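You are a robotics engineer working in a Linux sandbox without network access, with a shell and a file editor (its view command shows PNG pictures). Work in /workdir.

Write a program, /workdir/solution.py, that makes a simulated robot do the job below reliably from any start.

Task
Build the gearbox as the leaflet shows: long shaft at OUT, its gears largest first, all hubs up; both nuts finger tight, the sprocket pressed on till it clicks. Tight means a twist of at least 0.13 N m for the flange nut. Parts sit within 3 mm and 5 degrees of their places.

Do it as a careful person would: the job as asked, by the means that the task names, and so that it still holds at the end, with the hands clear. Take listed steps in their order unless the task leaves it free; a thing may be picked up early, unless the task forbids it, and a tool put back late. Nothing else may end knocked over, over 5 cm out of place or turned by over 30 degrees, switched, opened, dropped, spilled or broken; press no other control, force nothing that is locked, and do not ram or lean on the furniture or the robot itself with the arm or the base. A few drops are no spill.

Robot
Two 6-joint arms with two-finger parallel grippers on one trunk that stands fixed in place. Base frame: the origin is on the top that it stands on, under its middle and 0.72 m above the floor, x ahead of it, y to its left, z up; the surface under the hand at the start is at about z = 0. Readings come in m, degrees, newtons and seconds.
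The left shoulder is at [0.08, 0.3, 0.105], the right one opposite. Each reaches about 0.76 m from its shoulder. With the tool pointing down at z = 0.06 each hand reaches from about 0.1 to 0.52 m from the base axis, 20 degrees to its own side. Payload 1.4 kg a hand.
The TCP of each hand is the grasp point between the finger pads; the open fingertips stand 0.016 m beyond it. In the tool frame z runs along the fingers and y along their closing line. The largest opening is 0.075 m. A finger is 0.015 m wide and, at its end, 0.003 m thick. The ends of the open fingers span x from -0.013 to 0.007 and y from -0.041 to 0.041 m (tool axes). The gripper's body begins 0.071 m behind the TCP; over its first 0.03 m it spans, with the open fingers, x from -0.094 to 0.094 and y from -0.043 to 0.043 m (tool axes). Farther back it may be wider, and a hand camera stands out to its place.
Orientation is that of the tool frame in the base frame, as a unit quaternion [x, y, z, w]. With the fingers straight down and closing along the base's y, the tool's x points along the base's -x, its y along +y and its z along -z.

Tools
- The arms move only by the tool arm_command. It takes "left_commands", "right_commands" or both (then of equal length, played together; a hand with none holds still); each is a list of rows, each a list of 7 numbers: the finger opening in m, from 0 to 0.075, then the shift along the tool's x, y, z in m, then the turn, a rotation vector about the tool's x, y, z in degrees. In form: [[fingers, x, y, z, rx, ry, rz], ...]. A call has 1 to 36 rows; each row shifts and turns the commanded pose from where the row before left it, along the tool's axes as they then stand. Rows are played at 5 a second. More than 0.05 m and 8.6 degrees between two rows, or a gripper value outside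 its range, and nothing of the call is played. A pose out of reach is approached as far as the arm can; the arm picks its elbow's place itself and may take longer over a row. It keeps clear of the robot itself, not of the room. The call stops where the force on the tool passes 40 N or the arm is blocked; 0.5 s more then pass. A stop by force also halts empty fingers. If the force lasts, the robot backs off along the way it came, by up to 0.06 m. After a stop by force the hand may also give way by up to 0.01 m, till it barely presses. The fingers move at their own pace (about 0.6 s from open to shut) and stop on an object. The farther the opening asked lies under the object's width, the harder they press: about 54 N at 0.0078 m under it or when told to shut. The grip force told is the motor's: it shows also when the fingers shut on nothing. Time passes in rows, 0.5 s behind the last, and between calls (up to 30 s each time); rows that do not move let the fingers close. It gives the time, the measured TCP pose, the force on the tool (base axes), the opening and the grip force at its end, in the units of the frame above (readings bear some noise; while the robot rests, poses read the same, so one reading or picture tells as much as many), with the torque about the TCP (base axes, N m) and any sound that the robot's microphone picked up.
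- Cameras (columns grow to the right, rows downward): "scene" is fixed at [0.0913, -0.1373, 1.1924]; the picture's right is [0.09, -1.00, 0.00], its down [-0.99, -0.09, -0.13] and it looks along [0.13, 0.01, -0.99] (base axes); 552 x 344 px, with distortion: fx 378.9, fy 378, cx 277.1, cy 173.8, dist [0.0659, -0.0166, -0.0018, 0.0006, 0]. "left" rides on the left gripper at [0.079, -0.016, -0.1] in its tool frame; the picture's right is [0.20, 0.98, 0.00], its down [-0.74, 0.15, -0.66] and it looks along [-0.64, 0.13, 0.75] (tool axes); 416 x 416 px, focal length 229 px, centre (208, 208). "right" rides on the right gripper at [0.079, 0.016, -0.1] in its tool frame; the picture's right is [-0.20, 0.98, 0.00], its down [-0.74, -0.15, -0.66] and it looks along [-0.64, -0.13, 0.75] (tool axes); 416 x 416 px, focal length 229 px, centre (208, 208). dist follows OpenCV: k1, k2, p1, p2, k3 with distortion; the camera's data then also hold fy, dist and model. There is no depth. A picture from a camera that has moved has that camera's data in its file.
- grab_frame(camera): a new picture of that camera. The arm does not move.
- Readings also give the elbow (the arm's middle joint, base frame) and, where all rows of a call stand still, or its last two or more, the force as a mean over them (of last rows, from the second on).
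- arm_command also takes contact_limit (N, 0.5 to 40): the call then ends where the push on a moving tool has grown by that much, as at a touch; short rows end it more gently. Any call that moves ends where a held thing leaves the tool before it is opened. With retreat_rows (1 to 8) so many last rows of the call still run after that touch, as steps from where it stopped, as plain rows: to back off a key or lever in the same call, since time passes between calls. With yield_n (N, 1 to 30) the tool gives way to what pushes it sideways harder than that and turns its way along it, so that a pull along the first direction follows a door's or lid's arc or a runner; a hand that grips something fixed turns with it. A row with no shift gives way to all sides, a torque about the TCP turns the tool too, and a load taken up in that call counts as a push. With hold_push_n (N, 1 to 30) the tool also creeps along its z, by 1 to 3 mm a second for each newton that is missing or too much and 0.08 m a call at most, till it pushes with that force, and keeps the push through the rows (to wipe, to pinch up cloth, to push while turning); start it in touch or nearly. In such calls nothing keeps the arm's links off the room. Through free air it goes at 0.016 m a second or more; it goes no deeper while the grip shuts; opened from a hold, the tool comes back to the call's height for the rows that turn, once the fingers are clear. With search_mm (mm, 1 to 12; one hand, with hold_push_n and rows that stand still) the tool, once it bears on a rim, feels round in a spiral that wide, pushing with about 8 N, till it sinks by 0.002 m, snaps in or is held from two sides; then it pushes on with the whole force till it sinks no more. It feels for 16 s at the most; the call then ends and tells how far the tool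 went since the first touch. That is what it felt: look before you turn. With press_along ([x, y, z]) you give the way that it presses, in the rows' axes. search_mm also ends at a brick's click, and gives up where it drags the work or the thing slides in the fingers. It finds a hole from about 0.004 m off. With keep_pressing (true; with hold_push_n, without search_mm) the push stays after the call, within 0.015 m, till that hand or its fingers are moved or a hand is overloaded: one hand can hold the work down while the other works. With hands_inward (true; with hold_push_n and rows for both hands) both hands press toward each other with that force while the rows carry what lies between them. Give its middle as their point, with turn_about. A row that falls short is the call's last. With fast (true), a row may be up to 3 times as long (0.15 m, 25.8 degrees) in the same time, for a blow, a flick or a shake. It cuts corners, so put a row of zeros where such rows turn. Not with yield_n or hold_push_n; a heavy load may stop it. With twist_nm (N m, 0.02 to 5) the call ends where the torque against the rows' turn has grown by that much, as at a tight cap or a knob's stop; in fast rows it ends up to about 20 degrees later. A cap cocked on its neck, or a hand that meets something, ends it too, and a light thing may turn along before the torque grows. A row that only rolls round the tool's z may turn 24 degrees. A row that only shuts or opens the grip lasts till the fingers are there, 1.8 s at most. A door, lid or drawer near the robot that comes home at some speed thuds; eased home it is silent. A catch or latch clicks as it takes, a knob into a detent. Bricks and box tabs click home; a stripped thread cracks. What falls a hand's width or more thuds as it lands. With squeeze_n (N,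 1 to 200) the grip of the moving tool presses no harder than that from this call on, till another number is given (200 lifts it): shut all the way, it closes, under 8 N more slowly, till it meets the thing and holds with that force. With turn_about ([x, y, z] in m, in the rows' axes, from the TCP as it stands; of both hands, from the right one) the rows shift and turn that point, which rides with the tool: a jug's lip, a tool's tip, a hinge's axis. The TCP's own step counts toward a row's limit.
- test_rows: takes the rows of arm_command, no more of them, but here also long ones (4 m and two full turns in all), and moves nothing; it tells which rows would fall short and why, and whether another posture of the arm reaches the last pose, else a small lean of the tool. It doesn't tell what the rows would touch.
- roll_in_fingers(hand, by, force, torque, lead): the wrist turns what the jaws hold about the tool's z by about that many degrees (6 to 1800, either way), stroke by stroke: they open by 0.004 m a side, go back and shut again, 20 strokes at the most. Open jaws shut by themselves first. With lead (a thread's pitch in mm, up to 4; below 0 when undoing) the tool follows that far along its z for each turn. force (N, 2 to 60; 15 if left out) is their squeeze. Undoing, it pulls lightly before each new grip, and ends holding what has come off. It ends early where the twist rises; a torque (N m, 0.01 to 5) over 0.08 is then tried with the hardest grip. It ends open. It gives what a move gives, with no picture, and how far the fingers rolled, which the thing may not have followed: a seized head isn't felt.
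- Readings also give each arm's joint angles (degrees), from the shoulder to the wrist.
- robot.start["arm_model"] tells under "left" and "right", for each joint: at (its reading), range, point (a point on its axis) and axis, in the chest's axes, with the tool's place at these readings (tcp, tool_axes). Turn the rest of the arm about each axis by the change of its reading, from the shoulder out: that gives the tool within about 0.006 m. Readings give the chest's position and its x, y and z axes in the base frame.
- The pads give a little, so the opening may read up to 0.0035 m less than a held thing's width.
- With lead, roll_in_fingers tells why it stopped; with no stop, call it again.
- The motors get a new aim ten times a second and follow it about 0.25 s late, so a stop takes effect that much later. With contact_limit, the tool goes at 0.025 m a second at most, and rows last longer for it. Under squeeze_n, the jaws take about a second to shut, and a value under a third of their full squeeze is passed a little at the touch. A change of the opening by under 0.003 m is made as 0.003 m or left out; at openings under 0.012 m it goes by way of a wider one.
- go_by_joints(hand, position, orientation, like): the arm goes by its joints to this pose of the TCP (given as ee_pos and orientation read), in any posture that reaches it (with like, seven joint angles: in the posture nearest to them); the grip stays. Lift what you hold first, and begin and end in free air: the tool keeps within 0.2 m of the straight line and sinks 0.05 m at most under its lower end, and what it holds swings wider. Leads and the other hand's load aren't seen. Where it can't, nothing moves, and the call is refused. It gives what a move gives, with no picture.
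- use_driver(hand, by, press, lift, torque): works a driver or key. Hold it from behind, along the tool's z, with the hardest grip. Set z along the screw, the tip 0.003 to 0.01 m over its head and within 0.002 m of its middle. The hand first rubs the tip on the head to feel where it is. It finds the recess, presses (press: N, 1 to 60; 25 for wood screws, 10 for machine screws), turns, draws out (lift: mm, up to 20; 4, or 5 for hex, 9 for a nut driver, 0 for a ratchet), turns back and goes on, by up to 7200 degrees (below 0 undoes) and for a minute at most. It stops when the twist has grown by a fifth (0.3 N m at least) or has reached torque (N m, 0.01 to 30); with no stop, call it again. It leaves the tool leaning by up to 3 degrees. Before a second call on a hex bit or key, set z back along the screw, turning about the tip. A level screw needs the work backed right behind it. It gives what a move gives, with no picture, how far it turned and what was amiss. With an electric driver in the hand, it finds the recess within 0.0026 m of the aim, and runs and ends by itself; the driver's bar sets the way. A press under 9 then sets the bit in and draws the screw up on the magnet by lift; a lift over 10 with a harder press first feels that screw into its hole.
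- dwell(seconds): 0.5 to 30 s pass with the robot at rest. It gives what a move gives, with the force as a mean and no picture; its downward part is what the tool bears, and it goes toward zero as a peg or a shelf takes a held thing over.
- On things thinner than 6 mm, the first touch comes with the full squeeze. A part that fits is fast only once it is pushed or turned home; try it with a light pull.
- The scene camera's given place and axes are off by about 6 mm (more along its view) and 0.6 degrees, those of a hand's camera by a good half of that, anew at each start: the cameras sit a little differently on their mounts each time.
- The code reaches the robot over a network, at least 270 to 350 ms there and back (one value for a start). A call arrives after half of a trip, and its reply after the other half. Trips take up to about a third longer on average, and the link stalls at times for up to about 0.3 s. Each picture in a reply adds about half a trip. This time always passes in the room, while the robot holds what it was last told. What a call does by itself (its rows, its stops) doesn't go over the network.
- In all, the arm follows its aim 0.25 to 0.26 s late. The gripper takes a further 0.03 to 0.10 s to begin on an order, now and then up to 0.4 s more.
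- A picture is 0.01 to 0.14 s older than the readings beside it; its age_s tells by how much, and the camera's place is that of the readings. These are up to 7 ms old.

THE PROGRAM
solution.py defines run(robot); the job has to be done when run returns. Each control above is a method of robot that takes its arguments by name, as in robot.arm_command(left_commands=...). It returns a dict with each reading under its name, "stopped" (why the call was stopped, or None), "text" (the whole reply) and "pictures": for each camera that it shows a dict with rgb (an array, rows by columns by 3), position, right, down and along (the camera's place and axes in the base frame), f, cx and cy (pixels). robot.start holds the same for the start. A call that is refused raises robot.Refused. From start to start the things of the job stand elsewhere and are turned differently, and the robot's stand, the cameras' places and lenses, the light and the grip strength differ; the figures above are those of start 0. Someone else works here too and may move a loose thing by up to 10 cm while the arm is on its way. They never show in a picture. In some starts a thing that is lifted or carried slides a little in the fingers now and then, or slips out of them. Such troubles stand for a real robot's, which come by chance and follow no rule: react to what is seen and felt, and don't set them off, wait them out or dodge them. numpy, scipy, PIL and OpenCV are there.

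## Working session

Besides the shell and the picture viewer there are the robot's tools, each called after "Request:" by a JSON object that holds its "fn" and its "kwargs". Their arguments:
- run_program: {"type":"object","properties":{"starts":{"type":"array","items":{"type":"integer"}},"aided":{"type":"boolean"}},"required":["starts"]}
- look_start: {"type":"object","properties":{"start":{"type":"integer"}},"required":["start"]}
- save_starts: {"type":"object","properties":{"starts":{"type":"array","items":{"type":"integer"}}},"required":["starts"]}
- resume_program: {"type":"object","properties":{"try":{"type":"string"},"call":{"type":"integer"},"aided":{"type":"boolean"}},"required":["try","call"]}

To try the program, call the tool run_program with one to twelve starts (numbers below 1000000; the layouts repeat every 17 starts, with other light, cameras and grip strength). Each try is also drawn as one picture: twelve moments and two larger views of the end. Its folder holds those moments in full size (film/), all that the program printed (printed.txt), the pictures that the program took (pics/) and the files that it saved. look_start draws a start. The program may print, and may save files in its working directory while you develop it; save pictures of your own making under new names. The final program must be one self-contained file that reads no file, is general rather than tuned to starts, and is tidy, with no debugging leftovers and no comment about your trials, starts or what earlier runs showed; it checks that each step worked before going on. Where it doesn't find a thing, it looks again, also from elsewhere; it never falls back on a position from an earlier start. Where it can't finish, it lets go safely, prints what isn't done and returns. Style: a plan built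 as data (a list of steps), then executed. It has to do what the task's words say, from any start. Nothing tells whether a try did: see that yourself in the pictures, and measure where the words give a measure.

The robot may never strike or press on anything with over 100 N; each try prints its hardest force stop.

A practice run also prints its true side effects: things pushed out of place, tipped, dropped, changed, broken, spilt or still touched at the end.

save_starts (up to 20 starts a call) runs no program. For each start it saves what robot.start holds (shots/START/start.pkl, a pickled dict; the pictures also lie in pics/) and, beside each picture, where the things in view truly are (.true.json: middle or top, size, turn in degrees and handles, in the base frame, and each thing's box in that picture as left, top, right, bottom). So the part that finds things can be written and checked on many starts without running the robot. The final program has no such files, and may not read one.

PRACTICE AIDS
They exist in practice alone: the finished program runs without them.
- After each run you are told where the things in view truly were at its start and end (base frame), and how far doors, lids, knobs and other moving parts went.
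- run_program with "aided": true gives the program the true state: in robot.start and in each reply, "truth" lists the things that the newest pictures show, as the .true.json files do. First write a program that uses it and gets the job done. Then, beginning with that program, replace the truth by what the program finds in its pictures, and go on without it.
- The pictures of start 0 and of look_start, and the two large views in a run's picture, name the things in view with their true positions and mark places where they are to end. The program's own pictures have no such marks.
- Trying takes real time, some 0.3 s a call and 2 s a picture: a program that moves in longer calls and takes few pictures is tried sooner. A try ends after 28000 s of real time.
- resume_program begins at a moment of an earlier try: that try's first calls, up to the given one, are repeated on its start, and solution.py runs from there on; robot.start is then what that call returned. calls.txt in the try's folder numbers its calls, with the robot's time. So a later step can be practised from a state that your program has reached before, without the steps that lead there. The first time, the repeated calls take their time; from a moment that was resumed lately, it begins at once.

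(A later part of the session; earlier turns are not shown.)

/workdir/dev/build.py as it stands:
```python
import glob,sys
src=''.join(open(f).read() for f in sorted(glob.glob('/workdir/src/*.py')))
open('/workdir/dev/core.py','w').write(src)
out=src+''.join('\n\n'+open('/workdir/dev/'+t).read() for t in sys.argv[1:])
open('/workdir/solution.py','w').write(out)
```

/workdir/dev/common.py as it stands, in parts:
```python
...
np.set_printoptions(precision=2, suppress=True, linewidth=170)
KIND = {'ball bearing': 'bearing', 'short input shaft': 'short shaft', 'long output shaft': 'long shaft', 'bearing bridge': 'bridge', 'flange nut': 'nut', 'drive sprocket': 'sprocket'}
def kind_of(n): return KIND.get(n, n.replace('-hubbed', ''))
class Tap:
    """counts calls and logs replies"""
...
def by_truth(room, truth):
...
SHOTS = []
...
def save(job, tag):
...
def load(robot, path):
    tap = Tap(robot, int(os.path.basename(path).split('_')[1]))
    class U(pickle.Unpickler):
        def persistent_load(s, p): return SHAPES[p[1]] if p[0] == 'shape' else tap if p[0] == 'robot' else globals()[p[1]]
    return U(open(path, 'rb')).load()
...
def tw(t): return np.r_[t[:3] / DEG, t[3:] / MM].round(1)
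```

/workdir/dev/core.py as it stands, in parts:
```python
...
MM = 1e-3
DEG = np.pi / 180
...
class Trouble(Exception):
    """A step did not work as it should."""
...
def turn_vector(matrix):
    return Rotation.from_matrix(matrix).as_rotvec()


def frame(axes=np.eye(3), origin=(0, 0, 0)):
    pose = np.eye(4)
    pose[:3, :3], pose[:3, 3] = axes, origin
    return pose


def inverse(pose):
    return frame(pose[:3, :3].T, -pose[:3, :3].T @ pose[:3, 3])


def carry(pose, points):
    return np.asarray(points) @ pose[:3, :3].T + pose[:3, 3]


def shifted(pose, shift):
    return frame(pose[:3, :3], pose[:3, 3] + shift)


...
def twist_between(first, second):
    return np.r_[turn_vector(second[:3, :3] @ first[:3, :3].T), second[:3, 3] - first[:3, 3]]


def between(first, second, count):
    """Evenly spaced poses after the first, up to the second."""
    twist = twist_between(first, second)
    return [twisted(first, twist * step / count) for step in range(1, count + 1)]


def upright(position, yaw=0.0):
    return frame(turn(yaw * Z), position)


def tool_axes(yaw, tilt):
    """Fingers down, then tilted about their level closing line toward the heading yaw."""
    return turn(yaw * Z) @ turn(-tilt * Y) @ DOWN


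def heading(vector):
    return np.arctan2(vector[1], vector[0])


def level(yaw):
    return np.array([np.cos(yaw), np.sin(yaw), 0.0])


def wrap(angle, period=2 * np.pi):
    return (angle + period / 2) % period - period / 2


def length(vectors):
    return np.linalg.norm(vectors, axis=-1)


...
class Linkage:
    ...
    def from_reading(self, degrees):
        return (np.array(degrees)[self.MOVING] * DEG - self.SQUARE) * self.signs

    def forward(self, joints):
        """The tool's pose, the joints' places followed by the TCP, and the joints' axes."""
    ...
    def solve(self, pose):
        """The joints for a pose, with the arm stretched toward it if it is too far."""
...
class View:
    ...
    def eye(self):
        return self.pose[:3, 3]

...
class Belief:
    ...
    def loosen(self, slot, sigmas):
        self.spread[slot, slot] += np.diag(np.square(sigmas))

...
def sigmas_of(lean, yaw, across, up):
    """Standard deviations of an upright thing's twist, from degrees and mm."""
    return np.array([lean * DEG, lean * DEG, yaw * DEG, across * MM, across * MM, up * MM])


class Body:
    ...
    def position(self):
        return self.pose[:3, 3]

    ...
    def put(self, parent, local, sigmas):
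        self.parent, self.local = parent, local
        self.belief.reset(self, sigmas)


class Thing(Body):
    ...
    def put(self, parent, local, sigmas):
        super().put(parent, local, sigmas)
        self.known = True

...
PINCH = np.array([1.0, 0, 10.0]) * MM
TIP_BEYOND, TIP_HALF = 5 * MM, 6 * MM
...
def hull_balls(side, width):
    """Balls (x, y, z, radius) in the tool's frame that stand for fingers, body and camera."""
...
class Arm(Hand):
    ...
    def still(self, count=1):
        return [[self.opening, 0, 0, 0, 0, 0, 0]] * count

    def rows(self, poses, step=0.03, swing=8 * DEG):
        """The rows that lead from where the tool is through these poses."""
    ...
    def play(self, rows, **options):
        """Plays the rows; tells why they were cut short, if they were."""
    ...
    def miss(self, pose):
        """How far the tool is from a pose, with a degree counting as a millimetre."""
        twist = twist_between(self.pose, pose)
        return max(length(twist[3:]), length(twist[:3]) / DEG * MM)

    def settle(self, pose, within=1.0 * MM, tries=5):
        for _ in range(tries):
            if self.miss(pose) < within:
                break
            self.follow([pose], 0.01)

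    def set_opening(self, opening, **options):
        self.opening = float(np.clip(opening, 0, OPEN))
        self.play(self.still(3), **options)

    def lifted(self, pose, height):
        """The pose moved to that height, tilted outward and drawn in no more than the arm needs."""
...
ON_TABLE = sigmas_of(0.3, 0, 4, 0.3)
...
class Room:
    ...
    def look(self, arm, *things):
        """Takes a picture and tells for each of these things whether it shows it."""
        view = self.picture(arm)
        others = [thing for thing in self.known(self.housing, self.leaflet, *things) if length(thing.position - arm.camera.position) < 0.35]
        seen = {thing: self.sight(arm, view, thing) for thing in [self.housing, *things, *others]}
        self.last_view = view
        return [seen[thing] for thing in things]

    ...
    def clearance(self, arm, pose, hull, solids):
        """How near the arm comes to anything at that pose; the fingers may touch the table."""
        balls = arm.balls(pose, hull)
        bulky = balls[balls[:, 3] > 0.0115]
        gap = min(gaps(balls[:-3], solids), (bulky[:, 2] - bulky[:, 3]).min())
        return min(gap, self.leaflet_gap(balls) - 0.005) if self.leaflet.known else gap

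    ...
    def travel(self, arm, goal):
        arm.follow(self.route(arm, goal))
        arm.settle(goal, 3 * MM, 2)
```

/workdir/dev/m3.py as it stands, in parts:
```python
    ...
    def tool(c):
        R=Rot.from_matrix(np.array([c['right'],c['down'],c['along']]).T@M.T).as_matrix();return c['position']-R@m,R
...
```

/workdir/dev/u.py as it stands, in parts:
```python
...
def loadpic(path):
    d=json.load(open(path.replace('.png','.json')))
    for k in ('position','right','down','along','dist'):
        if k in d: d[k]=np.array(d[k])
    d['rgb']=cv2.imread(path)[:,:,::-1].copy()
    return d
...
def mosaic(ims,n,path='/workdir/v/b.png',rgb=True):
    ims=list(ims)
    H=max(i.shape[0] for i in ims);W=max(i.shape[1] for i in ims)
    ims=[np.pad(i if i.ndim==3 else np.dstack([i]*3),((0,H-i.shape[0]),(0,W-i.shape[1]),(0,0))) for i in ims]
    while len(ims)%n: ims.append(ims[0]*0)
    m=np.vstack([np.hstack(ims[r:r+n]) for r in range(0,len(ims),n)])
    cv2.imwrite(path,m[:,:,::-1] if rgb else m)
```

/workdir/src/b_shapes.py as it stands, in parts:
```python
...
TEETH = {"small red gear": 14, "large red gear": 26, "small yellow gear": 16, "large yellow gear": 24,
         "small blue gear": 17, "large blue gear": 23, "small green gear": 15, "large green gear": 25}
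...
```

```bash
cd /workdir; cat > src/g_handling.py <<'E'


# ------------------------------------------------------------------ handling

@dataclass(frozen=True)
class Grip:
    """The fingertips' height over a part's foot, its width there, and the turn between its pairs of flats."""
    tip: float
    width: float
    period: float = 0.0


GRIPS = {"bearing": Grip(3.5 * MM, 35 * MM), "long shaft": Grip(60 * MM, 15 * MM), "short shaft": Grip(40 * MM, 15 * MM),
         "bridge": Grip(2 * MM, 38 * MM, np.pi), "nut": Grip(4 * MM, 15 * MM, 60 * DEG), "sprocket": Grip(6.5 * MM, 26 * MM),
         **{name: Grip(12 * MM, 26 * MM) for name in TEETH}}
TILTS = np.arange(0, 36, 5) * DEG
SPARE = 16 * MM


def grasp_pose(kind, foot, yaw, tilt):
    """The tool's pose on an upright part with its foot there."""
    axes = tool_axes(yaw, tilt)
    return frame(axes, foot + (GRIPS[kind].tip + TIP_BEYOND * np.cos(tilt) + TIP_HALF * np.sin(tilt)) * Z - axes @ PINCH)


def yaw_of(tool):
    return heading(tool[:3, 1]) - np.pi / 2


@dataclass(frozen=True)
class Grasp:
    cost: float
    arm: Arm
    yaw: float
    tilt: float


@dataclass(frozen=True)
class Berth:
    """Where a part is taken or left: its foot, the straight way up from there, and the tool's possible headings."""
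    foot: np.ndarray
    rise: float
    yaws: np.ndarray
    spare: float = SPARE
    sunk: float = 0.0


class Handler(Room):
    """Picks parts up and puts them down."""

    def berth_of(self, thing):
        period = GRIPS[thing.kind].period
        across = heading(thing.pose[:3, 0]) + np.pi / 2
        yaws = across + np.arange(0, 2 * np.pi - 0.01, period) if period else np.arange(0, 360, 15) * DEG
        return Berth(thing.position, 0.025, yaws)

    def best_grasp(self, arm, thing, berth, tilt):
        """The best heading of the tool at a berth, or None."""
        hull, solids = hull_balls(arm.side, GRIPS[thing.kind].width + berth.spare), self.solids(thing)
        outward, best = heading(berth.foot - arm.linkage.base), None
        for yaw in sorted(berth.yaws, key=lambda yaw: abs(wrap(yaw - outward))):
            pose = grasp_pose(thing.kind, berth.foot, yaw, tilt)
            cost = 0.6 * abs(wrap(yaw - outward)) + 1.5 * tilt + 5 * max(tilt - 25 * DEG, 0)
            slack = min(arm.slack(pose), arm.slack(shifted(pose, berth.rise * Z)))
            if slack < 2 * DEG or best and cost > best.cost:
                continue
            column = self.column(arm, shifted(pose, berth.rise * Z), 0.16)
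            if column is None:
                continue
            gap = self.clearance(arm, pose, hull, solids) + berth.sunk
            if gap > 0.002:
                gap = min(gap, *(self.clearance(arm, above, hull, solids) for above in column[::2]))
            cost += max(0.018 - gap, 0) ** 2 / 0.008 ** 2 + max(6 * DEG - slack, 0) / (4 * DEG)
            if gap > 0.002 and (not best or cost < best.cost):
                best = Grasp(cost, arm, yaw, tilt)
        return best

    def best_pair(self, arm, thing, source, target):
        """The cheapest grasp at one berth and its counterpart at the other, or None."""
        pairs = []
        for tilt in TILTS:
            leave = self.best_grasp(arm, thing, target, tilt)
            take = leave and self.best_grasp(arm, thing, source, tilt)
            if take:
                pairs.append((take, leave))
        return min(pairs, key=lambda pair: pair[0].cost + pair[1].cost, default=None)

    def park(self, arm):
        """Swings the arm out to its own side."""
        outward = (85 if arm.side == "left" else -85) * DEG
        goal = frame(tool_axes(outward, 20 * DEG), arm.linkage.base * [1, 1, 0] + 0.24 * level(outward) + 0.19 * Z)
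        if arm.miss(goal) > 0.03:
            self.travel(arm, goal)

    def take_over(self, arm):
        for other in self.arms:
            if other is not arm:
                self.park(other)

    def pick(self, thing, grasp):
        arm, grip = grasp.arm, GRIPS[thing.kind]
        offset = grasp.yaw - heading(thing.pose[:3, 0])

        def goal(height=0.0):
            yaw = heading(thing.pose[:3, 0]) + offset if grip.period else grasp.yaw
            return shifted(grasp_pose(thing.kind, thing.position, yaw, grasp.tilt), height * Z)

        self.take_over(arm)
        arm.opening = grip.width + SPARE
        clear = thing.shape.tall - grip.tip
        self.travel(arm, arm.lifted(goal(), goal(clear + 0.055)[2, 3]))
        self.belief.loosen(thing.slot, ON_TABLE * [0, 0, 1, 1, 1, 0])
        if not self.look(arm, thing)[0]:
            raise Trouble(f"the {thing.kind} is not where it was")
        for height in (clear + 0.015, 0.003):
            arm.settle(arm.lifted(goal(), goal(height)[2, 3]), 1.5 * MM, 2)
            self.look(arm, thing)
        arm.settle(goal(), 0.8 * MM, 3)
        self.close_on(arm, thing)

    def close_on(self, arm, thing):
        grip = GRIPS[thing.kind]
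        arm.set_opening(0)
        if not -4.5 * MM < arm.width - grip.width < 1.5 * MM:
            raise Trouble(f"the fingers did not close on the {thing.kind} as they should")
        yaw, own = yaw_of(arm.pose), heading(thing.pose[:3, 0])
        own -= wrap(own + np.pi / 2 - yaw, grip.period) if grip.period else 0
        pinch = carry(arm.pose, PINCH)
        foot = thing.position - level(yaw + np.pi / 2) * ((thing.position - pinch) @ level(yaw + np.pi / 2))
        thing.put(arm, inverse(arm.pose) @ upright(foot, own), np.array([0.7 * DEG, 1.5 * DEG, 0.7 * DEG, MM, 0.4 * MM, MM]))
        arm.held = thing

    def holding(self, arm, foot, yaw):
        """The tool's pose that has the held part upright with its foot there."""
        thing = arm.held
        pose = upright(foot) @ inverse(thing.local)
        return upright(foot, yaw - yaw_of(pose)) @ inverse(thing.local)

    def let_go(self, arm, parent, local, sigmas, spare=SPARE):
        thing, arm.held = arm.held, None
        arm.set_opening(GRIPS[thing.kind].width + spare)
        thing.put(parent, local, sigmas)
E
cat > dev/x2.py <<'E'
def calibrate(room, arm):
    H = room.housing
    room.look(arm)
    yaw = heading(H.position - arm.linkage.base)
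    for dx, dy, z, dyaw, tilt in ((-.03, 0, .19, 0, 20), (0, .03, .18, 25, 15), (-.02, -.02, .18, -25, 20)):
        room.travel(arm, frame(tool_axes(yaw + dyaw * DEG, tilt * DEG), H.position + [dx, dy, z])); room.look(arm)
def at(room, y, z): return carry(room.housing.pose, np.array([0, y, z]) * MM)
def rel(room, th): return tw(twist_between(np.eye(4), inverse(room.housing.pose) @ th.pose))
def tr(room, th):
    c = [t for t in room.robot.truth if kind_of(t['name']) == th.kind]
    t = min(c, key=lambda t: length(np.array(t['centre']) - th.position), default=None)
    return t and (t['centre'], t['foot_top_z'], t['tilt'], t['yaw'])
def lower(room, arm, y, z, yaw, step=.003):
    g = room.holding(arm, at(room, y, z), yaw)
    st = arm.play(arm.rows([g], step) + arm.still(3))
    print('  lower', z, st, rel(room, arm.held), arm.force, arm.width)
def run(robot):
    robot = Tap(robot)
    room = Handler(robot); by_truth(room, robot.truth)
    try:
        arm = room.arms[0]; H = room.housing; hy = heading(H.pose[:3, 0])
        calibrate(room, arm)
        bs = sorted((t for t in room.things if t.kind == 'bearing'), key=lambda t: t.position[0])
        for b, y in zip(bs, (25, -25)):
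            t0 = time.time()
            take, leave = room.best_pair(arm, b, room.berth_of(b), Berth(at(room, y, 22), .02, hy + np.arange(-45, 46, 15) * DEG, .008))
            print('plan', time.time() - t0, take.cost, take.yaw / DEG, take.tilt / DEG, leave.cost, leave.yaw / DEG)
            room.pick(b, take); print('picked', arm.width, tw(twist_between(np.eye(4), b.local)))
            room.travel(arm, room.holding(arm, at(room, y, 45), leave.yaw))
            print(room.look(arm, b), rel(room, b), tw(twist_between(np.eye(4), b.local)), tr(room, b))
            for k in range(3):
                arm.settle(room.holding(arm, at(room, y, 29), leave.yaw), .5 * MM, 2)
                print(room.look(arm, b), rel(room, b), tr(room, b))
            save(room, 'hover')
            for z in (26, 23, 20): lower(room, arm, y, z, leave.yaw)
            print(room.look(arm, b), rel(room, b), tr(room, b))
            room.let_go(arm, H, upright(np.array([0, y, 17]) * MM), sigmas_of(3, 0, 1, 3), .008)
            arm.settle(shifted(arm.pose, .03 * Z), .003)
            print(room.look(arm, b), rel(room, b), tr(room, b))
            save(room, 'bearing')
    finally:
        pickle.dump(SHOTS, open('shots.pkl', 'wb'))
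E
python dev/build.py common.py x2.py; python -c "import solution"
```

```text
(no output)
```

Request:
{"fn": "run_program", "kwargs": {"starts": [8], "aided": true}}

```text
start 8: the program ran to its end; ended at 122 s after 78 calls; force stops 0; side effects: none; picture: runs/008_start8/film.png
truly, at the start (base frame, m): ball bearing middle [0.516, 0.235, 0.006], turned -165.0 degrees; short input shaft middle [0.51, 0.388, 0.059], turned -90.0 degrees; ball bearing middle [0.404, 0.345, 0.006], turned -112.0 degrees; long output shaft middle [0.51, 0.332, 0.07], turned -90.0 degrees; small red-hubbed gear middle [0.225, 0.36, 0.01], turned -116.0 degrees; large red-hubbed gear middle [0.284, -0.083, 0.01], turned -109.0 degrees; small yellow-hubbed gear middle [0.351, 0.458, 0.01], turned -151.0 degrees; large yellow-hubbed gear middle [0.118, 0.013, 0.01], turned 79.0 degrees; large blue-hubbed gear middle [0.232, 0.447, 0.01], turned 46.0 degrees; small blue-hubbed gear middle [0.39, -0.068, 0.01], turned -39.0 degrees; large green-hubbed gear middle [0.306, 0.308, 0.01], turned -87.0 degrees; small green-hubbed gear middle [0.379, 0.014, 0.01], turned 134.0 degrees; bearing bridge middle [0.25, 0.132, 0.006], turned 82.0 degrees; flange nut middle [0.512, 0.111, 0.006], turned -123.0 degrees; flange nut middle [0.559, 0.127, 0.006], turned 4.0 degrees; drive sprocket middle [0.555, -0.238, 0.008], turned 158.0 degrees
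truly, at the end (base frame, m): ball bearing middle [0.395, 0.135, 0.026], turned -60.0 degrees; short input shaft middle [0.51, 0.388, 0.059], turned -90.0 degrees; ball bearing middle [0.395, 0.185, 0.022], turned -157.0 degrees; long output shaft middle [0.51, 0.332, 0.07], turned -90.0 degrees; small red-hubbed gear middle [0.225, 0.36, 0.01], turned -116.0 degrees; large red-hubbed gear middle [0.284, -0.083, 0.01], turned -109.0 degrees; small yellow-hubbed gear middle [0.351, 0.458, 0.01], turned -151.0 degrees; large yellow-hubbed gear middle [0.118, 0.013, 0.01], turned 79.0 degrees; large blue-hubbed gear middle [0.232, 0.447, 0.01], turned 46.0 degrees; large green-hubbed gear middle [0.306, 0.308, 0.01], turned -87.0 degrees; bearing bridge middle [0.25, 0.132, 0.006], turned 82.0 degrees; flange nut middle [0.512, 0.111, 0.006], turned -123.0 degrees; flange nut middle [0.559, 0.127, 0.006], turned 4.0 degrees; leaflet middle [0.688, 0.175, 0.133], turned -90.0 degrees; clogged filter element middle [0.365, -0.805, 0.038], turned -90.0 degrees; clean filter element middle [0.28, -0.905, 0.038], turned -90.0 degrees
plan 0.34110522270202637 0.7182228543339411 0.0 5.0 1.0632714183266032 -45.0
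picked 0.0339 [147.  -98.9  -6.1   0.4   0.   17.8]
[True] [  -0.1   -0.2 -157.6   -1.2   27.6   42.3] [147.5 -99.2  -5.    0.4  -0.   18.1] ([0.394, 0.188, 0.047], [0.042, 0.053], 0, -158.0)
[True] [  -0.3   -0.2 -157.1   -1.1   25.3   27.7] ([0.393, 0.186, 0.033], [0.027, 0.039], 1, -157.0)
[True] [   0.3   -0.3 -157.4    2.5   24.2   29.3] ([0.397, 0.185, 0.035], [0.029, 0.04], 0, -158.0)
[True] [  -0.6    0.2 -157.7   -1.7   25.2   26.4] ([0.393, 0.186, 0.032], [0.026, 0.038], 1, -158.0)
== saved 36 hover
  lower 26 None [  -0.3    0.1 -157.7   -1.4   25.6   26.5] [ 2.   0.  -0.6] 0.0339
  lower 23 None [   0.3    0.1 -157.7   -0.1   25.8   23.7] [0.3 0.3 0.2] 0.0339
  lower 20 None [   0.5   -0.1 -157.6    0.5   24.8   22.2] [0.  0.5 0.8] 0.0339
[True] [   0.5   -0.3 -157.6    1.2   24.5   21.9] ([0.395, 0.185, 0.028], [0.022, 0.033], 0, -158.0)
[True] [-0.4 -0.  -0.   0.1 24.8 16.5] ([0.395, 0.185, 0.022], [0.016, 0.027], 0, -157.0)
== saved 44 bearing
plan 0.5017964839935303 0.699469026932161 300.0 5.0 1.5388875903022883 45.0
picked 0.0335 [ 140.3 -107.8   -6.6    2.5   -0.1   23.2]
[True] [  1.6   0.2 -59.8   0.3 -20.6  44.7] [ 141.  -108.3   -4.7    2.9   -0.    22.6] ([0.395, 0.139, 0.05], [0.044, 0.056], 1, -59.0)
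[True] [ -0.1   0.3 -60.8  -1.2 -27.   28.3] ([0.393, 0.133, 0.033], [0.027, 0.039], 1, -60.0)
[True] [ -0.    0.  -60.7   0.8 -25.9  28.7] ([0.395, 0.134, 0.034], [0.028, 0.039], 1, -60.0)
[True] [ -0.2   0.3 -60.1   0.5 -24.1  28.5] ([0.395, 0.136, 0.033], [0.027, 0.039], 1, -59.0)
== saved 70 hover
  lower 26 None [ -0.    0.4 -60.3  -2.1 -23.5  25.3] [ 1.8 -0.7  0.3] 0.0335
  lower 23 None [  0.1  -0.  -60.5  -1.  -24.9  24.7] [-0.2 -0.6 -0.5] 0.0335
  lower 20 None [  0.1  -0.5 -60.4   0.3 -25.3  23.1] [ 0.1 -0.2  0.1] 0.0335
[True] [  0.1  -0.4 -60.3   1.3 -25.3  23.2] ([0.396, 0.135, 0.028], [0.023, 0.034], 0, -59.0)
[True] [ -4.  -11.9   0.    1.4 -25.4  21.3] ([0.395, 0.135, 0.026], [0.014, 0.037], 15, -60.0)
== saved 78 bearing
```

```bash
cd /workdir; cat > dev/x3.py <<'E'
def run(robot):
    robot = Tap(robot)
    room = Handler(robot); by_truth(room, robot.truth)
    arm = room.arms[0]; K = arm.linkage; LOG = []
    aim = [arm.told.copy()]
    def go(qs, tag, still=0):
        rows = []
        for q in qs:
            g = K.forward(q)[0]; t = twist_between(aim[0], g)
            for f in between(aim[0], g, int(max(length(t[3:]) / .03, length(t[:3]) / (8 * DEG))) + 1):
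                c = inverse(aim[0]) @ f; rows.append([.03, *c[:3, 3].tolist(), *(turn_vector(c[:3, :3]) / DEG).tolist()]); aim[0] = f
        st = arm.play(rows + [[.03, 0, 0, 0, 0, 0, 0]] * still)
        LOG.append(dict(tag=tag, cmd=qs[-1].copy(), q=arm.joints.copy(), qj=K.from_reading(arm.reply['left_joint angles']), f=arm.force, t=arm.reply['t'], st=st))
    q0 = K.solve(frame(tool_axes(0, 15 * DEG), [.36, .36, .13]))
    go([q0], 'init')
    for k in range(5): go([q0], 'wait')
    s = np.r_[np.arange(1, 11), np.arange(9, -11, -1), np.arange(-9, 1)] * .15 * DEG
    for j in range(6):
        for d in s: go([q0 + d * np.eye(6)[j]], f'j{j}')
    for d in s: go([q0 + d * np.array([1, 1, -1, 1, 1, 1])], 'all')
    rng = np.random.default_rng(0)
    for k in range(12):
        go([q0 + rng.normal(0, 2, 6) * DEG], 'away'); go([q0], 'back'); go([q0], 'back1'); go([q0], 'back2', 4)
    for k in range(12):
        go([q0 + rng.normal(0, 2, 6) * DEG], 'away')
        go([q0 + a * DEG * np.array([1, 1, -1, 1.5, 1.5, 1.5]) for a in (1, 1, -.8, -.8, .6, .6, -.45, -.45, .3, .3, -.2, -.2, 0)], 'dither')
    for k in range(12):
        go([q0 + rng.normal(0, 2, 6) * DEG], 'away')
        go([q0 + a * DEG * np.array([1, 1, -1, 1.5, 1.5, 1.5]) for a in (1, 1, 1, .5, .25, 0)], 'oneside'); go([q0], 'oneside1')
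    pickle.dump(LOG, open('log.pkl', 'wb'))
E
python dev/build.py common.py x3.py; python -c "import solution"
```

```text
(no output)
```

Request:
{"fn": "run_program", "kwargs": {"starts": [8], "aided": true}}

```text
start 8: the program ran to its end; ended at 489 s after 394 calls; force stops 0; side effects: none; picture: runs/009_start8/film.png
truly, at the start (base frame, m): ball bearing middle [0.516, 0.235, 0.006], turned -165.0 degrees; short input shaft middle [0.51, 0.388, 0.059], turned -90.0 degrees; ball bearing middle [0.404, 0.345, 0.006], turned -112.0 degrees; long output shaft middle [0.51, 0.332, 0.07], turned -90.0 degrees; small red-hubbed gear middle [0.225, 0.36, 0.01], turned -116.0 degrees; large red-hubbed gear middle [0.284, -0.083, 0.01], turned -109.0 degrees; small yellow-hubbed gear middle [0.351, 0.458, 0.01], turned -151.0 degrees; large yellow-hubbed gear middle [0.118, 0.013, 0.01], turned 79.0 degrees; large blue-hubbed gear middle [0.232, 0.447, 0.01], turned 46.0 degrees; small blue-hubbed gear middle [0.39, -0.068, 0.01], turned -39.0 degrees; large green-hubbed gear middle [0.306, 0.308, 0.01], turned -87.0 degrees; small green-hubbed gear middle [0.379, 0.014, 0.01], turned 134.0 degrees; bearing bridge middle [0.25, 0.132, 0.006], turned 82.0 degrees; flange nut middle [0.512, 0.111, 0.006], turned -123.0 degrees; flange nut middle [0.559, 0.127, 0.006], turned 4.0 degrees; drive sprocket middle [0.555, -0.238, 0.008], turned 158.0 degrees
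truly, at the end (base frame, m): ball bearing middle [0.516, 0.235, 0.006], turned -165.0 degrees; short input shaft middle [0.51, 0.388, 0.059], turned -90.0 degrees; ball bearing middle [0.404, 0.345, 0.006], turned -112.0 degrees; long output shaft middle [0.51, 0.332, 0.07], turned -90.0 degrees; small red-hubbed gear middle [0.225, 0.36, 0.01], turned -116.0 degrees; large red-hubbed gear middle [0.284, -0.083, 0.01], turned -109.0 degrees; small yellow-hubbed gear middle [0.351, 0.458, 0.01], turned -151.0 degrees; large yellow-hubbed gear middle [0.118, 0.013, 0.01], turned 79.0 degrees; large blue-hubbed gear middle [0.232, 0.447, 0.01], turned 46.0 degrees; small blue-hubbed gear middle [0.39, -0.068, 0.01], turned -39.0 degrees; large green-hubbed gear middle [0.306, 0.308, 0.01], turned -87.0 degrees; small green-hubbed gear middle [0.379, 0.014, 0.01], turned 134.0 degrees; bearing bridge middle [0.25, 0.132, 0.006], turned 82.0 degrees; flange nut middle [0.512, 0.111, 0.006], turned -123.0 degrees; flange nut middle [0.559, 0.127, 0.006], turned 4.0 degrees; drive sprocket middle [0.555, -0.238, 0.008], turned 158.0 degrees
```

```bash
cd /workdir; python -c "import matplotlib; print(matplotlib.__version__)"; cat > dev/t5.py <<'E'
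import sys;sys.path.insert(0,'dev')
from u import *
np.set_printoptions(precision=2,linewidth=250)
L=pickle.load(open('runs/009_start8/log.pkl','rb'));q0=L[0]['cmd']
for l in L[:6]: print(l['t'],np.degrees(l['q']-q0),np.degrees(l['qj']-q0))
for j in range(6):
    a=[l for l in L if l['tag']==f'j{j}']
    print(j,np.degrees([l['qj'][j]-l['cmd'][j] for l in a]))
a=[l for l in L if l['tag']=='all']
for j in range(6): print('all',j,np.degrees([l['q'][j]-l['cmd'][j] for l in a]))
for t in('back','back1','back2','dither','oneside','oneside1'):
    e=np.degrees([l['q']-l['cmd'] for l in L if l['tag']==t]);e2=np.degrees([l['qj']-l['cmd'] for l in L if l['tag']==t]);print(t,e.mean(0),e.std(0),e2.std(0))
print('q-qj',np.degrees([l['q']-l['qj'] for l in L]).std(0))
E
python dev/t5.py
```

```text
1.4 [ 0.04  0.22 -0.15  0.59  0.5   0.11] [ 0.06  0.26 -0.16  0.52  0.42  0.07]
2.5 [ 0.06  0.25 -0.22  0.64  0.49  0.09] [ 0.06  0.26 -0.16  0.52  0.52  0.17]
3.6 [ 0.05  0.27 -0.24  0.64  0.49  0.1 ] [ 0.06  0.26 -0.16  0.52  0.52  0.17]
4.7 [ 0.05  0.27 -0.27  0.66  0.49  0.1 ] [ 0.06  0.26 -0.16  0.52  0.52  0.17]
5.9 [ 0.07  0.28 -0.27  0.67  0.49  0.08] [ 0.06  0.26 -0.16  0.52  0.52  0.17]
7.0 [ 0.07  0.3  -0.3   0.67  0.49  0.08] [ 0.06  0.26 -0.16  0.52  0.52  0.17]
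0 [-0.09 -0.04 -0.19 -0.14  0.01  0.06  0.01 -0.04  0.01  0.06  0.21  0.16  0.21  0.26  0.21  0.06  0.11  0.06  0.11  0.16  0.21  0.16  0.21  0.16  0.11  0.26  0.21  0.36  0.11  0.16  0.01 -0.04 -0.09 -0.14 -0.19 -0.14 -0.09 -0.14 -0.19 -0.24]
1 [-0.09 -0.24 -0.39 -0.24 -0.39 -0.44 -0.59 -0.74 -0.49 -0.64 -0.49 -0.34 -0.09  0.06  0.11  0.26  0.41  0.56  0.41  0.16  0.31  0.16  0.31  0.16  0.31  0.46  0.31  0.26  0.31  0.46  0.31  0.16  0.01 -0.14 -0.29 -0.44 -0.49 -0.54 -0.79 -0.34]
2 [ 0.19  0.14  0.09  0.24  0.09  0.44  0.39  0.44  0.29  0.24  0.29  0.34  0.29  0.44  0.49  0.44 -0.11  0.14  0.29  0.24  0.39  0.54  0.69  0.44  0.49  0.44  0.49  0.34  0.49  0.54  0.39  0.24  0.09  0.04  0.19  0.04  0.29  0.24  0.19  0.34]
3 [-0.43 -0.28 -0.43 -0.58  0.07 -0.08 -0.23 -0.28 -0.43 -0.08  0.07  0.22  0.07  0.22  0.27  0.32  0.17  0.32  0.37  0.52  0.17  0.32  0.47  0.22  0.37  0.52  0.17  0.32  0.37  0.22  0.17 -0.08 -0.13 -0.28 -0.43 -0.18 -0.33 -0.48 -0.43 -0.58]
4 [ 0.07 -0.08 -0.23 -0.38 -0.33 -0.48 -0.33 -0.28 -0.13 -0.38 -0.23  0.02 -0.13  0.12  0.27  0.42  0.07  0.22  0.37  0.52  0.07  0.22  0.07  0.22  0.17  0.32  0.27  0.42  0.37  0.32  0.17  0.12 -0.13 -0.28 -0.43 -0.18 -0.33  0.02 -0.13 -0.28]
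5 [-0.38 -0.13 -0.38 -0.43 -0.28 -0.43 -0.58 -0.43 -0.28 -0.43 -0.28 -0.13  0.02 -0.23  0.02  0.17  0.32  0.37  0.02  0.17  0.22  0.07  0.12 -0.03  0.12  0.27  0.12  0.27  0.12  0.27  0.12  0.07 -0.18 -0.33 -0.08 -0.23 -0.38 -0.03 -0.18 -0.13]
all 0 [-0.01 -0.2  -0.16  0.01 -0.07 -0.09 -0.31 -0.05  0.07 -0.18 -0.03  0.08  0.21  0.27  0.19  0.47  0.12  0.16  0.35  0.39  0.52  0.58  0.55  0.52  0.35  0.35  0.46  0.34  0.32  0.39  0.25  0.27  0.11  0.08  0.24 -0.09 -0.09  0.12 -0.01 -0.23]
all 1 [-0.17 -0.33 -0.49 -0.34 -0.47 -0.19 -0.35 -0.49 -0.44 -0.3  -0.23 -0.07  0.05  0.14  0.25  0.08  0.24  0.04  0.18 -0.05  0.1   0.06  0.27  0.21 -0.11  0.1   0.11  0.04  0.15  0.08 -0.09 -0.2  -0.42 -0.23 -0.38 -0.44 -0.7  -0.33 -0.36 -0.37]
all 2 [ 0.19  0.4   0.53  0.33  0.51  0.16  0.29  0.43  0.42  0.31  0.2   0.06 -0.1  -0.19 -0.29  0.03 -0.09  0.07 -0.09  0.37  0.15  0.06 -0.11 -0.19  0.12 -0.08 -0.04  0.02  0.05  0.04  0.21  0.37  0.61  0.44  0.51  0.57  0.88  0.43  0.46  0.5 ]
all 3 [-0.12 -0.28 -0.37 -0.14 -0.29 -0.01 -0.08 -0.24 -0.21 -0.23 -0.14 -0.01  0.14  0.22  0.34  0.01  0.13 -0.01  0.12 -0.26 -0.02 -0.06  0.09  0.28  0.08  0.11  0.28  0.1   0.04  0.03 -0.12 -0.31 -0.54 -0.22 -0.29 -0.33 -0.62 -0.29 -0.29 -0.3 ]
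all 4 [-0.05  0.2  -0.1  -0.2   0.01 -0.17  0.08 -0.11 -0.11  0.17  0.2   0.32  0.09 -0.02  0.3   0.21  0.3   0.37  0.16  0.07  0.1   0.02 -0.04  0.01  0.19  0.35  0.16  0.24  0.14  0.25  0.1  -0.08  0.02 -0.15 -0.34  0.08 -0.13 -0.47 -0.18 -0.03]
all 5 [-0.19 -0.12 -0.33 -0.35 -0.39 -0.32 -0.22 -0.31 -0.29 -0.16  0.11 -0.03 -0.05 -0.01  0.35  0.18  0.25  0.19  0.34 -0.06  0.01 -0.28 -0.16  0.07 -0.15  0.05  0.16  0.02  0.03  0.16  0.   -0.2  -0.14 -0.2  -0.31 -0.12 -0.41 -0.45 -0.21 -0.23]
back [ 0.17  0.01  0.11  0.14 -0.15 -0.13] [0.19 0.3  0.23 0.29 0.25 0.2 ] [0.19 0.27 0.21 0.31 0.23 0.2 ]
back1 [ 0.18  0.02  0.07  0.19 -0.15 -0.12] [0.18 0.29 0.19 0.25 0.23 0.19] [0.19 0.28 0.18 0.26 0.23 0.18]
back2 [ 0.19  0.01  0.07  0.18 -0.18 -0.14] [0.18 0.28 0.19 0.26 0.23 0.19] [0.18 0.28 0.16 0.26 0.23 0.18]
dither [ 0.13 -0.2   0.12  0.1  -0.07 -0.33] [0.13 0.11 0.19 0.18 0.16 0.18] [0.15 0.12 0.16 0.16 0.15 0.18]
oneside [ 0.41 -0.04 -0.26  0.64  0.27 -0.07] [0.14 0.11 0.21 0.19 0.18 0.13] [0.15 0.09 0.18 0.16 0.17 0.12]
oneside1 [ 0.37 -0.07 -0.21  0.61  0.26 -0.08] [0.16 0.11 0.21 0.2  0.16 0.14] [0.16 0.1  0.2  0.18 0.16 0.13]
q-qj [0.04 0.06 0.07 0.06 0.06 0.06]Traceback (most recent call last):
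  File "<string>", line 1, in <module>
    import matplotlib; print(matplotlib.__version__)
    ^^^^^^^^^^^^^^^^^
ModuleNotFoundError: No module named 'matplotlib'
```

```bash
cd /workdir; cat >> dev/t5.py <<'E'
print()
for l in L:
    if l['tag'] in('dither','oneside','oneside1'): print(l['tag'],np.degrees(l['q']-l['cmd']),l['f'])
print()
a=[l for l in L if l['tag']=='j0']
for l in a: print(np.degrees(l['cmd']-q0)[0].round(2),np.degrees(l['q']-q0),np.degrees(l['qj']-q0),l['f'])
E
python dev/t5.py | tail -78
```

```text
dither [ 0.05  0.15 -0.23  0.11  0.21 -0.19] [1.4 0.4 0.3]
dither [ 0.07 -0.23  0.33 -0.12 -0.25 -0.04] [0.3 0.1 0.7]
dither [-0.09 -0.18  0.15 -0.08  0.22 -0.05] [0.5 0.2 0. ]
dither [ 0.2  -0.21  0.11  0.02  0.05 -0.2 ] [-1.8 -0.1 -1.9]
dither [ 0.25 -0.23  0.16  0.03 -0.11 -0.47] [-1.4 -0.6 -0.6]
dither [ 0.22 -0.24  0.08  0.12 -0.08 -0.33] [-3.4  0.1 -2.3]
dither [ 0.06 -0.19  0.09  0.28 -0.01 -0.3 ] [-1.5  0.7  0. ]
dither [ 0.19 -0.24  0.46 -0.13 -0.08 -0.53] [0.8 0.1 0. ]
dither [ 0.29 -0.19  0.03  0.16 -0.24 -0.6 ] [0.7 0.2 1.2]
dither [-0.1  -0.22  0.07  0.22 -0.01 -0.25] [1.4 1.3 1. ]
dither [ 0.26 -0.24 -0.16  0.52 -0.31 -0.45] [0.1 0.1 1.3]
dither [ 0.2  -0.31  0.3   0.11 -0.19 -0.52] [-1.8  0.3 -0.6]
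oneside [ 0.43  0.05 -0.46  0.69  0.1  -0.1 ] [4.3 0.8 1.2]
oneside1 [ 0.37 -0.16 -0.22  0.53  0.21 -0.06] [1.7 0.5 0.5]
oneside [ 0.42 -0.14  0.07  0.46  0.11 -0.21] [-1.5  1.1 -2.1]
oneside1 [ 0.4  -0.15  0.08  0.46  0.12 -0.19] [0.2 0.1 0.1]
oneside [ 0.28 -0.05 -0.27  0.66  0.39  0.01] [ 0.  -0.4  0.4]
oneside1 [ 0.09 -0.05 -0.22  0.61  0.41 -0.03] [2.1 0.7 0.3]
oneside [ 0.23 -0.11 -0.02  0.35  0.39  0.17] [-1.2  1.2 -0.3]
oneside1 [ 0.23 -0.11 -0.02  0.35  0.39  0.17] [0.3 0.6 0.3]
oneside [ 0.5  -0.2   0.02  0.33  0.19 -0.07] [0.9 0.3 0.6]
oneside1 [ 0.53 -0.2   0.02  0.33  0.2   0.02] [ 1.1  0.  -0.4]
oneside [ 0.54  0.11 -0.46  0.72  0.24 -0.01] [-0.2  0.1  0. ]
oneside1 [ 0.39  0.14 -0.52  0.74  0.25 -0.08] [1.1 0.  0.7]
oneside [ 0.49 -0.12 -0.15  0.67  0.1  -0.28] [-3.  -0.3 -1.8]
oneside1 [ 0.54 -0.11 -0.17  0.67  0.1  -0.21] [-1.  -0.1 -1.1]
oneside [ 0.17  0.01 -0.26  0.57  0.51 -0.01] [1.3 0.1 0.4]
oneside1 [ 0.18 -0.02 -0.21  0.54  0.51 -0.02] [2.  0.6 0.9]
oneside [ 0.61  0.09 -0.52  0.97 -0.01 -0.28] [0.4 0.8 0.2]
oneside1 [ 0.63  0.08 -0.53  0.99 -0.01 -0.3 ] [ 1.1  1.4 -0.5]
oneside [ 0.28  0.06 -0.57  0.94  0.53  0.1 ] [ 0.2 -0.8  0.4]
oneside1 [ 0.28  0.06 -0.57  0.94  0.53  0.1 ] [0.9 0.9 1. ]
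oneside [ 0.33 -0.2  -0.09  0.61  0.48 -0.06] [-3.  -0.2 -2.4]
oneside1 [ 0.28 -0.11 -0.21  0.68  0.25 -0.21] [0.2 0.3 0.2]
oneside [ 0.6  -0.02 -0.38  0.67  0.2  -0.06] [ 3.2 -0.1  2.5]
oneside1 [ 0.53 -0.26 -0.01  0.42  0.17 -0.2 ] [1.2 0.2 0.3]

0.15 [ 0.07  0.3  -0.32  0.69  0.49  0.08] [ 0.06  0.26 -0.16  0.52  0.52  0.17] [-0.7 -1.2  0.5]
0.3 [ 0.25  0.35 -0.36  0.58  0.42 -0.08] [ 0.26  0.26 -0.16  0.42  0.42 -0.03] [ 0.5 -0.5 -0.2]
0.45 [ 0.25  0.35 -0.36  0.58  0.42 -0.08] [ 0.26  0.26 -0.26  0.42  0.42 -0.03] [-0.2  0.4  0.3]
0.6 [ 0.54  0.29 -0.18  0.36  0.33 -0.36] [ 0.46  0.26 -0.06  0.22  0.32 -0.33] [1.7 0.2 0.5]
0.75 [ 0.75  0.17 -0.03  0.21  0.3  -0.22] [ 0.76  0.16 -0.06  0.22  0.22 -0.13] [ 1.7 -0.1  0.3]
0.9 [ 0.95  0.22 -0.13  0.26  0.28 -0.19] [ 0.96  0.16 -0.06  0.22  0.22 -0.23] [ 0.5 -0.6  0.5]
1.05 [ 0.95  0.22 -0.1   0.24  0.28 -0.19] [ 1.06  0.16 -0.06  0.22  0.22 -0.23] [ 0.  -0.8  0.8]
1.2 [ 1.14  0.16 -0.04  0.25  0.23 -0.37] [ 1.16  0.16 -0.06  0.22  0.22 -0.33] [0.7 0.  0. ]
1.35 [ 1.38  0.27 -0.12  0.24  0.1  -0.25] [ 1.36  0.16  0.04  0.22  0.12 -0.13] [1.7 0.4 1.8]
1.5 [ 1.6   0.13  0.08  0.19  0.08 -0.23] [ 1.56  0.16  0.14  0.22  0.02 -0.23] [1.  0.4 0.4]
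1.35 [ 1.53  0.24 -0.02  0.29  0.12 -0.17] [ 1.56  0.16  0.14  0.22  0.02 -0.23] [ 0.1 -0.8  0.1]
1.2 [ 1.39  0.25 -0.03  0.31  0.03 -0.14] [ 1.36  0.16  0.14  0.22  0.12 -0.13] [ 0.7 -0.1  0. ]
1.05 [ 1.23  0.08  0.1   0.1   0.1  -0.21] [ 1.26  0.06  0.14  0.02  0.12 -0.23] [-3.7 -0.4 -3.1]
0.9 [ 1.14  0.07  0.07  0.17  0.01 -0.11] [ 1.16 -0.04  0.24  0.02  0.02 -0.13] [2.3 0.9 2.2]
0.75 [1.01 0.05 0.08 0.16 0.04 0.01] [ 0.96 -0.04  0.14  0.02  0.02 -0.03] [1.5 1.5 1.3]
0.6 [ 0.68 -0.12  0.25  0.02  0.17 -0.01] [ 0.66 -0.04  0.14  0.02  0.12  0.07] [3.5 1.3 1.3]
0.45 [ 0.58  0.06  0.01  0.1   0.06 -0.13] [ 0.56 -0.04  0.14  0.02  0.12 -0.03] [ 0.3  0.5 -0.1]
0.3 [ 0.42 -0.03  0.17  0.02  0.1   0.02] [ 0.36 -0.04  0.14  0.02  0.12 -0.03] [0.3 1.4 0.3]
0.15 [ 0.3  -0.05  0.16  0.06  0.11  0.03] [ 0.26 -0.04  0.14  0.02  0.12  0.07] [1.6 0.8 0.3]
0.0 [ 0.19  0.01  0.15  0.14  0.02 -0.09] [ 0.16 -0.04  0.14  0.12  0.02 -0.13] [-0.9 -0.3  0.3]
-0.15 [-0.04  0.01  0.17  0.08  0.18  0.01] [ 0.06  0.06  0.14  0.12  0.12 -0.13] [-4.2  0.3 -2.5]
-0.3 [-0.16  0.04  0.1   0.15  0.07 -0.08] [-0.14  0.06  0.14  0.12  0.12 -0.03] [-0.9  0.1 -0.3]
-0.45 [-0.16  0.04  0.08  0.18  0.07 -0.08] [-0.24  0.06  0.14  0.12  0.12 -0.03] [-0.2  0.  -0.9]
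-0.6 [-0.41 -0.02  0.09  0.23 -0.01 -0.06] [-0.44  0.06  0.14  0.22  0.02 -0.03] [-0.6  0.  -0.5]
-0.75 [-0.56  0.04  0.07  0.19  0.01 -0.02] [-0.64  0.06  0.04  0.22  0.02 -0.03] [-1.3 -0.3 -0.7]
-0.9 [-0.56  0.04  0.07  0.19  0.01 -0.02] [-0.64  0.06  0.04  0.22  0.02 -0.03] [-1.7 -1.  -0.7]
-1.05 [-0.86 -0.   -0.08  0.26  0.04  0.05] [-0.84 -0.04 -0.06  0.22  0.02 -0.03] [2.7 1.2 1.7]
-1.2 [-0.85  0.   -0.06  0.24  0.02 -0.08] [-0.84  0.06 -0.06  0.22  0.02 -0.03] [-0.7  0.6  0.4]
-1.35 [-1.15 -0.02 -0.06  0.25  0.07 -0.01] [-1.24  0.06 -0.06  0.22  0.12  0.07] [-0.3  0.8 -0.3]
-1.5 [-1.33 -0.01 -0.04  0.22  0.11  0.15] [-1.34  0.06 -0.06  0.22  0.02  0.17] [-1.4 -0.3 -1.5]
-1.35 [-1.33 -0.01 -0.04  0.22  0.11  0.15] [-1.34  0.06 -0.06  0.22  0.02  0.17] [-1.1  0.  -0.1]
-1.2 [-1.22  0.03 -0.12  0.25  0.08  0.05] [-1.24  0.06 -0.06  0.22  0.02  0.07] [-0.5  0.1 -0.8]
-1.05 [-1.15  0.05 -0.16  0.28  0.07 -0.02] [-1.14  0.06 -0.06  0.22  0.02  0.07] [-0.9  0.3 -0.9]
-0.9 [-1.   -0.01 -0.03  0.22  0.03 -0.16] [-1.04  0.06 -0.06  0.22  0.02 -0.23] [0.2 0.8 1.7]
-0.75 [-0.9  -0.01 -0.03  0.22  0.02 -0.15] [-0.94  0.06 -0.06  0.22  0.02 -0.03] [ 0.6 -0.2  0.4]
-0.6 [-0.74  0.03 -0.04  0.2  -0.01 -0.18] [-0.74  0.06 -0.06  0.22  0.02 -0.13] [-0.8 -0.7  0.5]
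-0.45 [-0.52  0.01 -0.06  0.23  0.08 -0.19] [-0.54  0.06 -0.06  0.22  0.02 -0.23] [ 0.3 -0.2  0.4]
-0.3 [-0.4   0.05 -0.07  0.19  0.08 -0.08] [-0.44  0.06 -0.06  0.22  0.12 -0.13] [-0.8 -0.2  0.4]
-0.15 [-0.29  0.06 -0.07  0.19  0.07 -0.06] [-0.34  0.06 -0.06  0.22  0.02 -0.13] [-0.5  0.  -0.2]
0.0 [-0.15  0.02 -0.08  0.24  0.03 -0.2 ] [-0.24  0.06 -0.06  0.22  0.02 -0.13] [ 0.5 -0.4 -0.6]
```

```bash
cd /workdir; sed -n 48,64p runs/008_start8/replies.txt | sed "s/'left_//g; s/\"left joints allow.*//" | cut -c1-330; python - <<'E'
import sys;sys.path.insert(0,'dev')
from u import *
fs=sorted(glob.glob('runs/008_start8/pics/*left.png'));print([f[-12:-9] for f in fs])
ims=[]
for f in fs[-20:]:
    im=loadpic(f)['rgb'].copy();cv2.putText(im,f[-12:-9],(3,15),0,.5,(255,0,0),2);ims.append(im)
mosaic(ims,5)
E
```

```text
48 grab_frame {'camera': 'left'} {'stopped': None, 'taken': ''}
49 arm_command {commands': 6} {'stopped': None, 't': 80.4, ee_pos': [0.5073, 0.2334, 0.0434], orientation': [0.521, 0.853, -0.007, 0.026], contact_force': [2.3, -0.7, 0.2], torque': [0.04, 0.02, 0.01], width': 0.0507, grasp_force': 0.1, joint angles': [12.1, 47.9, 0.0, 55.0, 74.5, 88.2, -50.8], 
50 arm_command {commands': 3} {'stopped': None, 't': 81.8, ee_pos': [0.5188, 0.2313, 0.0465], orientation': [0.522, 0.852, 0.001, 0.051], contact_force': [-1.3, -0.2, -1.0], torque': [0.01, -0.04, 0.01], width': 0.0507, grasp_force': 0.0, joint angles': [12.1, 47.6, 0.0, 54.7, 72.1, 88.3, -50.8], 
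51 grab_frame {'camera': 'left'} {'stopped': None, 'taken': ''}
52 arm_command {commands': 3} {'stopped': None, 't': 84.4, ee_pos': [0.5236, 0.2315, 0.0309], orientation': [0.524, 0.849, 0.003, 0.059], contact_force': [0.3, 0.0, 0.1], torque': [0.03, 0.02, 0.05], width': 0.0507, grasp_force': 0.1, joint angles': [11.9, 47.9, 0.0, 57.8, 67.9, 88.0, -51.4], 
53 arm_command {commands': 2} {'stopped': None, 't': 85.7, ee_pos': [0.522, 0.2314, 0.0272], orientation': [0.522, 0.851, 0.002, 0.055], contact_force': [-0.2, -0.6, 0.2], torque': [0.03, -0.01, 0.0], width': 0.0507, grasp_force': 0.1, joint angles': [12.0, 48.0, 0.0, 58.4, 67.5, 88.1, -51.0], 
54 grab_frame {'camera': 'left'} {'stopped': None, 'taken': ''}
55 arm_command {commands': 2} {'stopped': None, 't': 87.9, ee_pos': [0.5187, 0.2312, 0.0205], orientation': [0.522, 0.851, 0.0, 0.05], contact_force': [3.9, -1.1, 2.8], torque': [0.0, -0.06, 0.0], width': 0.0507, grasp_force': 0.1, joint angles': [12.1, 47.9, 0.0, 60.0, 66.6, 88.1, -50.9], 
56 arm_command {commands': 2} {'stopped': None, 't': 89.2, ee_pos': [0.5186, 0.2307, 0.0209], orientation': [0.523, 0.851, 0.001, 0.051], contact_force': [-4.4, 0.2, -0.8], torque': [0.0, -0.01, -0.02], width': 0.0507, grasp_force': 0.0, joint angles': [12.2, 47.9, 0.0, 60.0, 66.6, 88.1, -50.9], 
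57 arm_command {commands': 2} {'stopped': None, 't': 90.6, ee_pos': [0.5212, 0.2311, 0.0277], orientation': [0.522, 0.851, 0.003, 0.056], contact_force': [-1.1, 0.4, -0.3], torque': [-0.03, -0.03, -0.04], width': 0.0507, grasp_force': 0.0, joint angles': [12.0, 47.8, 0.0, 58.7, 67.5, 88.1, -50.9], 
58 arm_command {commands': 3} {'stopped': None, 't': 92.2, ee_pos': [0.5209, 0.2306, 0.0282], orientation': [0.523, 0.851, 0.003, 0.056], contact_force': [1.0, -0.7, 1.1], mean force': [1.1, -0.38, 0.29], torque': [0.02, 0.03, -0.02], width': 0.0335, grasp_force': 50.8, joint angles': [12.1, 47.7, 0.0, 58.8, 67.5, 88.1, -50.9], 
59 arm_command {commands': 23} {'stopped': None, 't': 97.9, ee_pos': [0.3943, 0.1322, 0.0737], orientation': [-0.364, 0.928, 0.01, 0.073], contact_force': [-1.1, 0.2, -0.4], torque': [-0.03, 0.05, 0.0], width': 0.0335, grasp_force': 50.5, joint angles': [23.5, 22.1, 0.0, 88.8, 63.9, 96.7, 66.0], 
60 arm_command {commands': 2} {'stopped': None, 't': 99.1, ee_pos': [0.3945, 0.1306, 0.0711], orientation': [-0.364, 0.928, 0.011, 0.071], contact_force': [-0.7, 0.8, -0.7], torque': [0.02, -0.01, 0.0], width': 0.0335, grasp_force': 51.3, joint angles': [23.7, 22.5, 0.0, 88.8, 63.7, 96.7, 66.4], 
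61 grab_frame {'camera': 'left'} {'stopped': None, 'taken': ''}
62 arm_command {commands': 3} {'stopped': None, 't': 101.3, ee_pos': [0.3946, 0.1256, 0.0552], orientation': [-0.36, 0.93, 0.004, 0.067], contact_force': [0.5, 0.4, 0.3], torque': [0.0, -0.01, 0.01], width': 0.0335, grasp_force': 51.0, joint angles': [24.0, 23.5, 0.0, 91.2, 60.2, 95.8, 66.1], 
63 arm_command {commands': 2} {'stopped': None, 't': 102.6, ee_pos': [0.3935, 0.1256, 0.0543], orientation': [-0.357, 0.932, 0.003, 0.061], contact_force': [-1.8, 0.2, -1.8], torque': [0.0, -0.03, 0.05], width': 0.0335, grasp_force': 50.6, joint angles': [23.8, 23.6, 0.0, 91.3, 60.3, 95.1, 65.5], 
64 grab_frame {'camera': 'left'} {'stopped': None, 'taken': ''}
['000', '001', '005', '008', '012', '018', '021', '025', '034', '038', '041', '045', '050', '055', '060', '064', '068', '077', '080', '084', '088', '093', '097']
```

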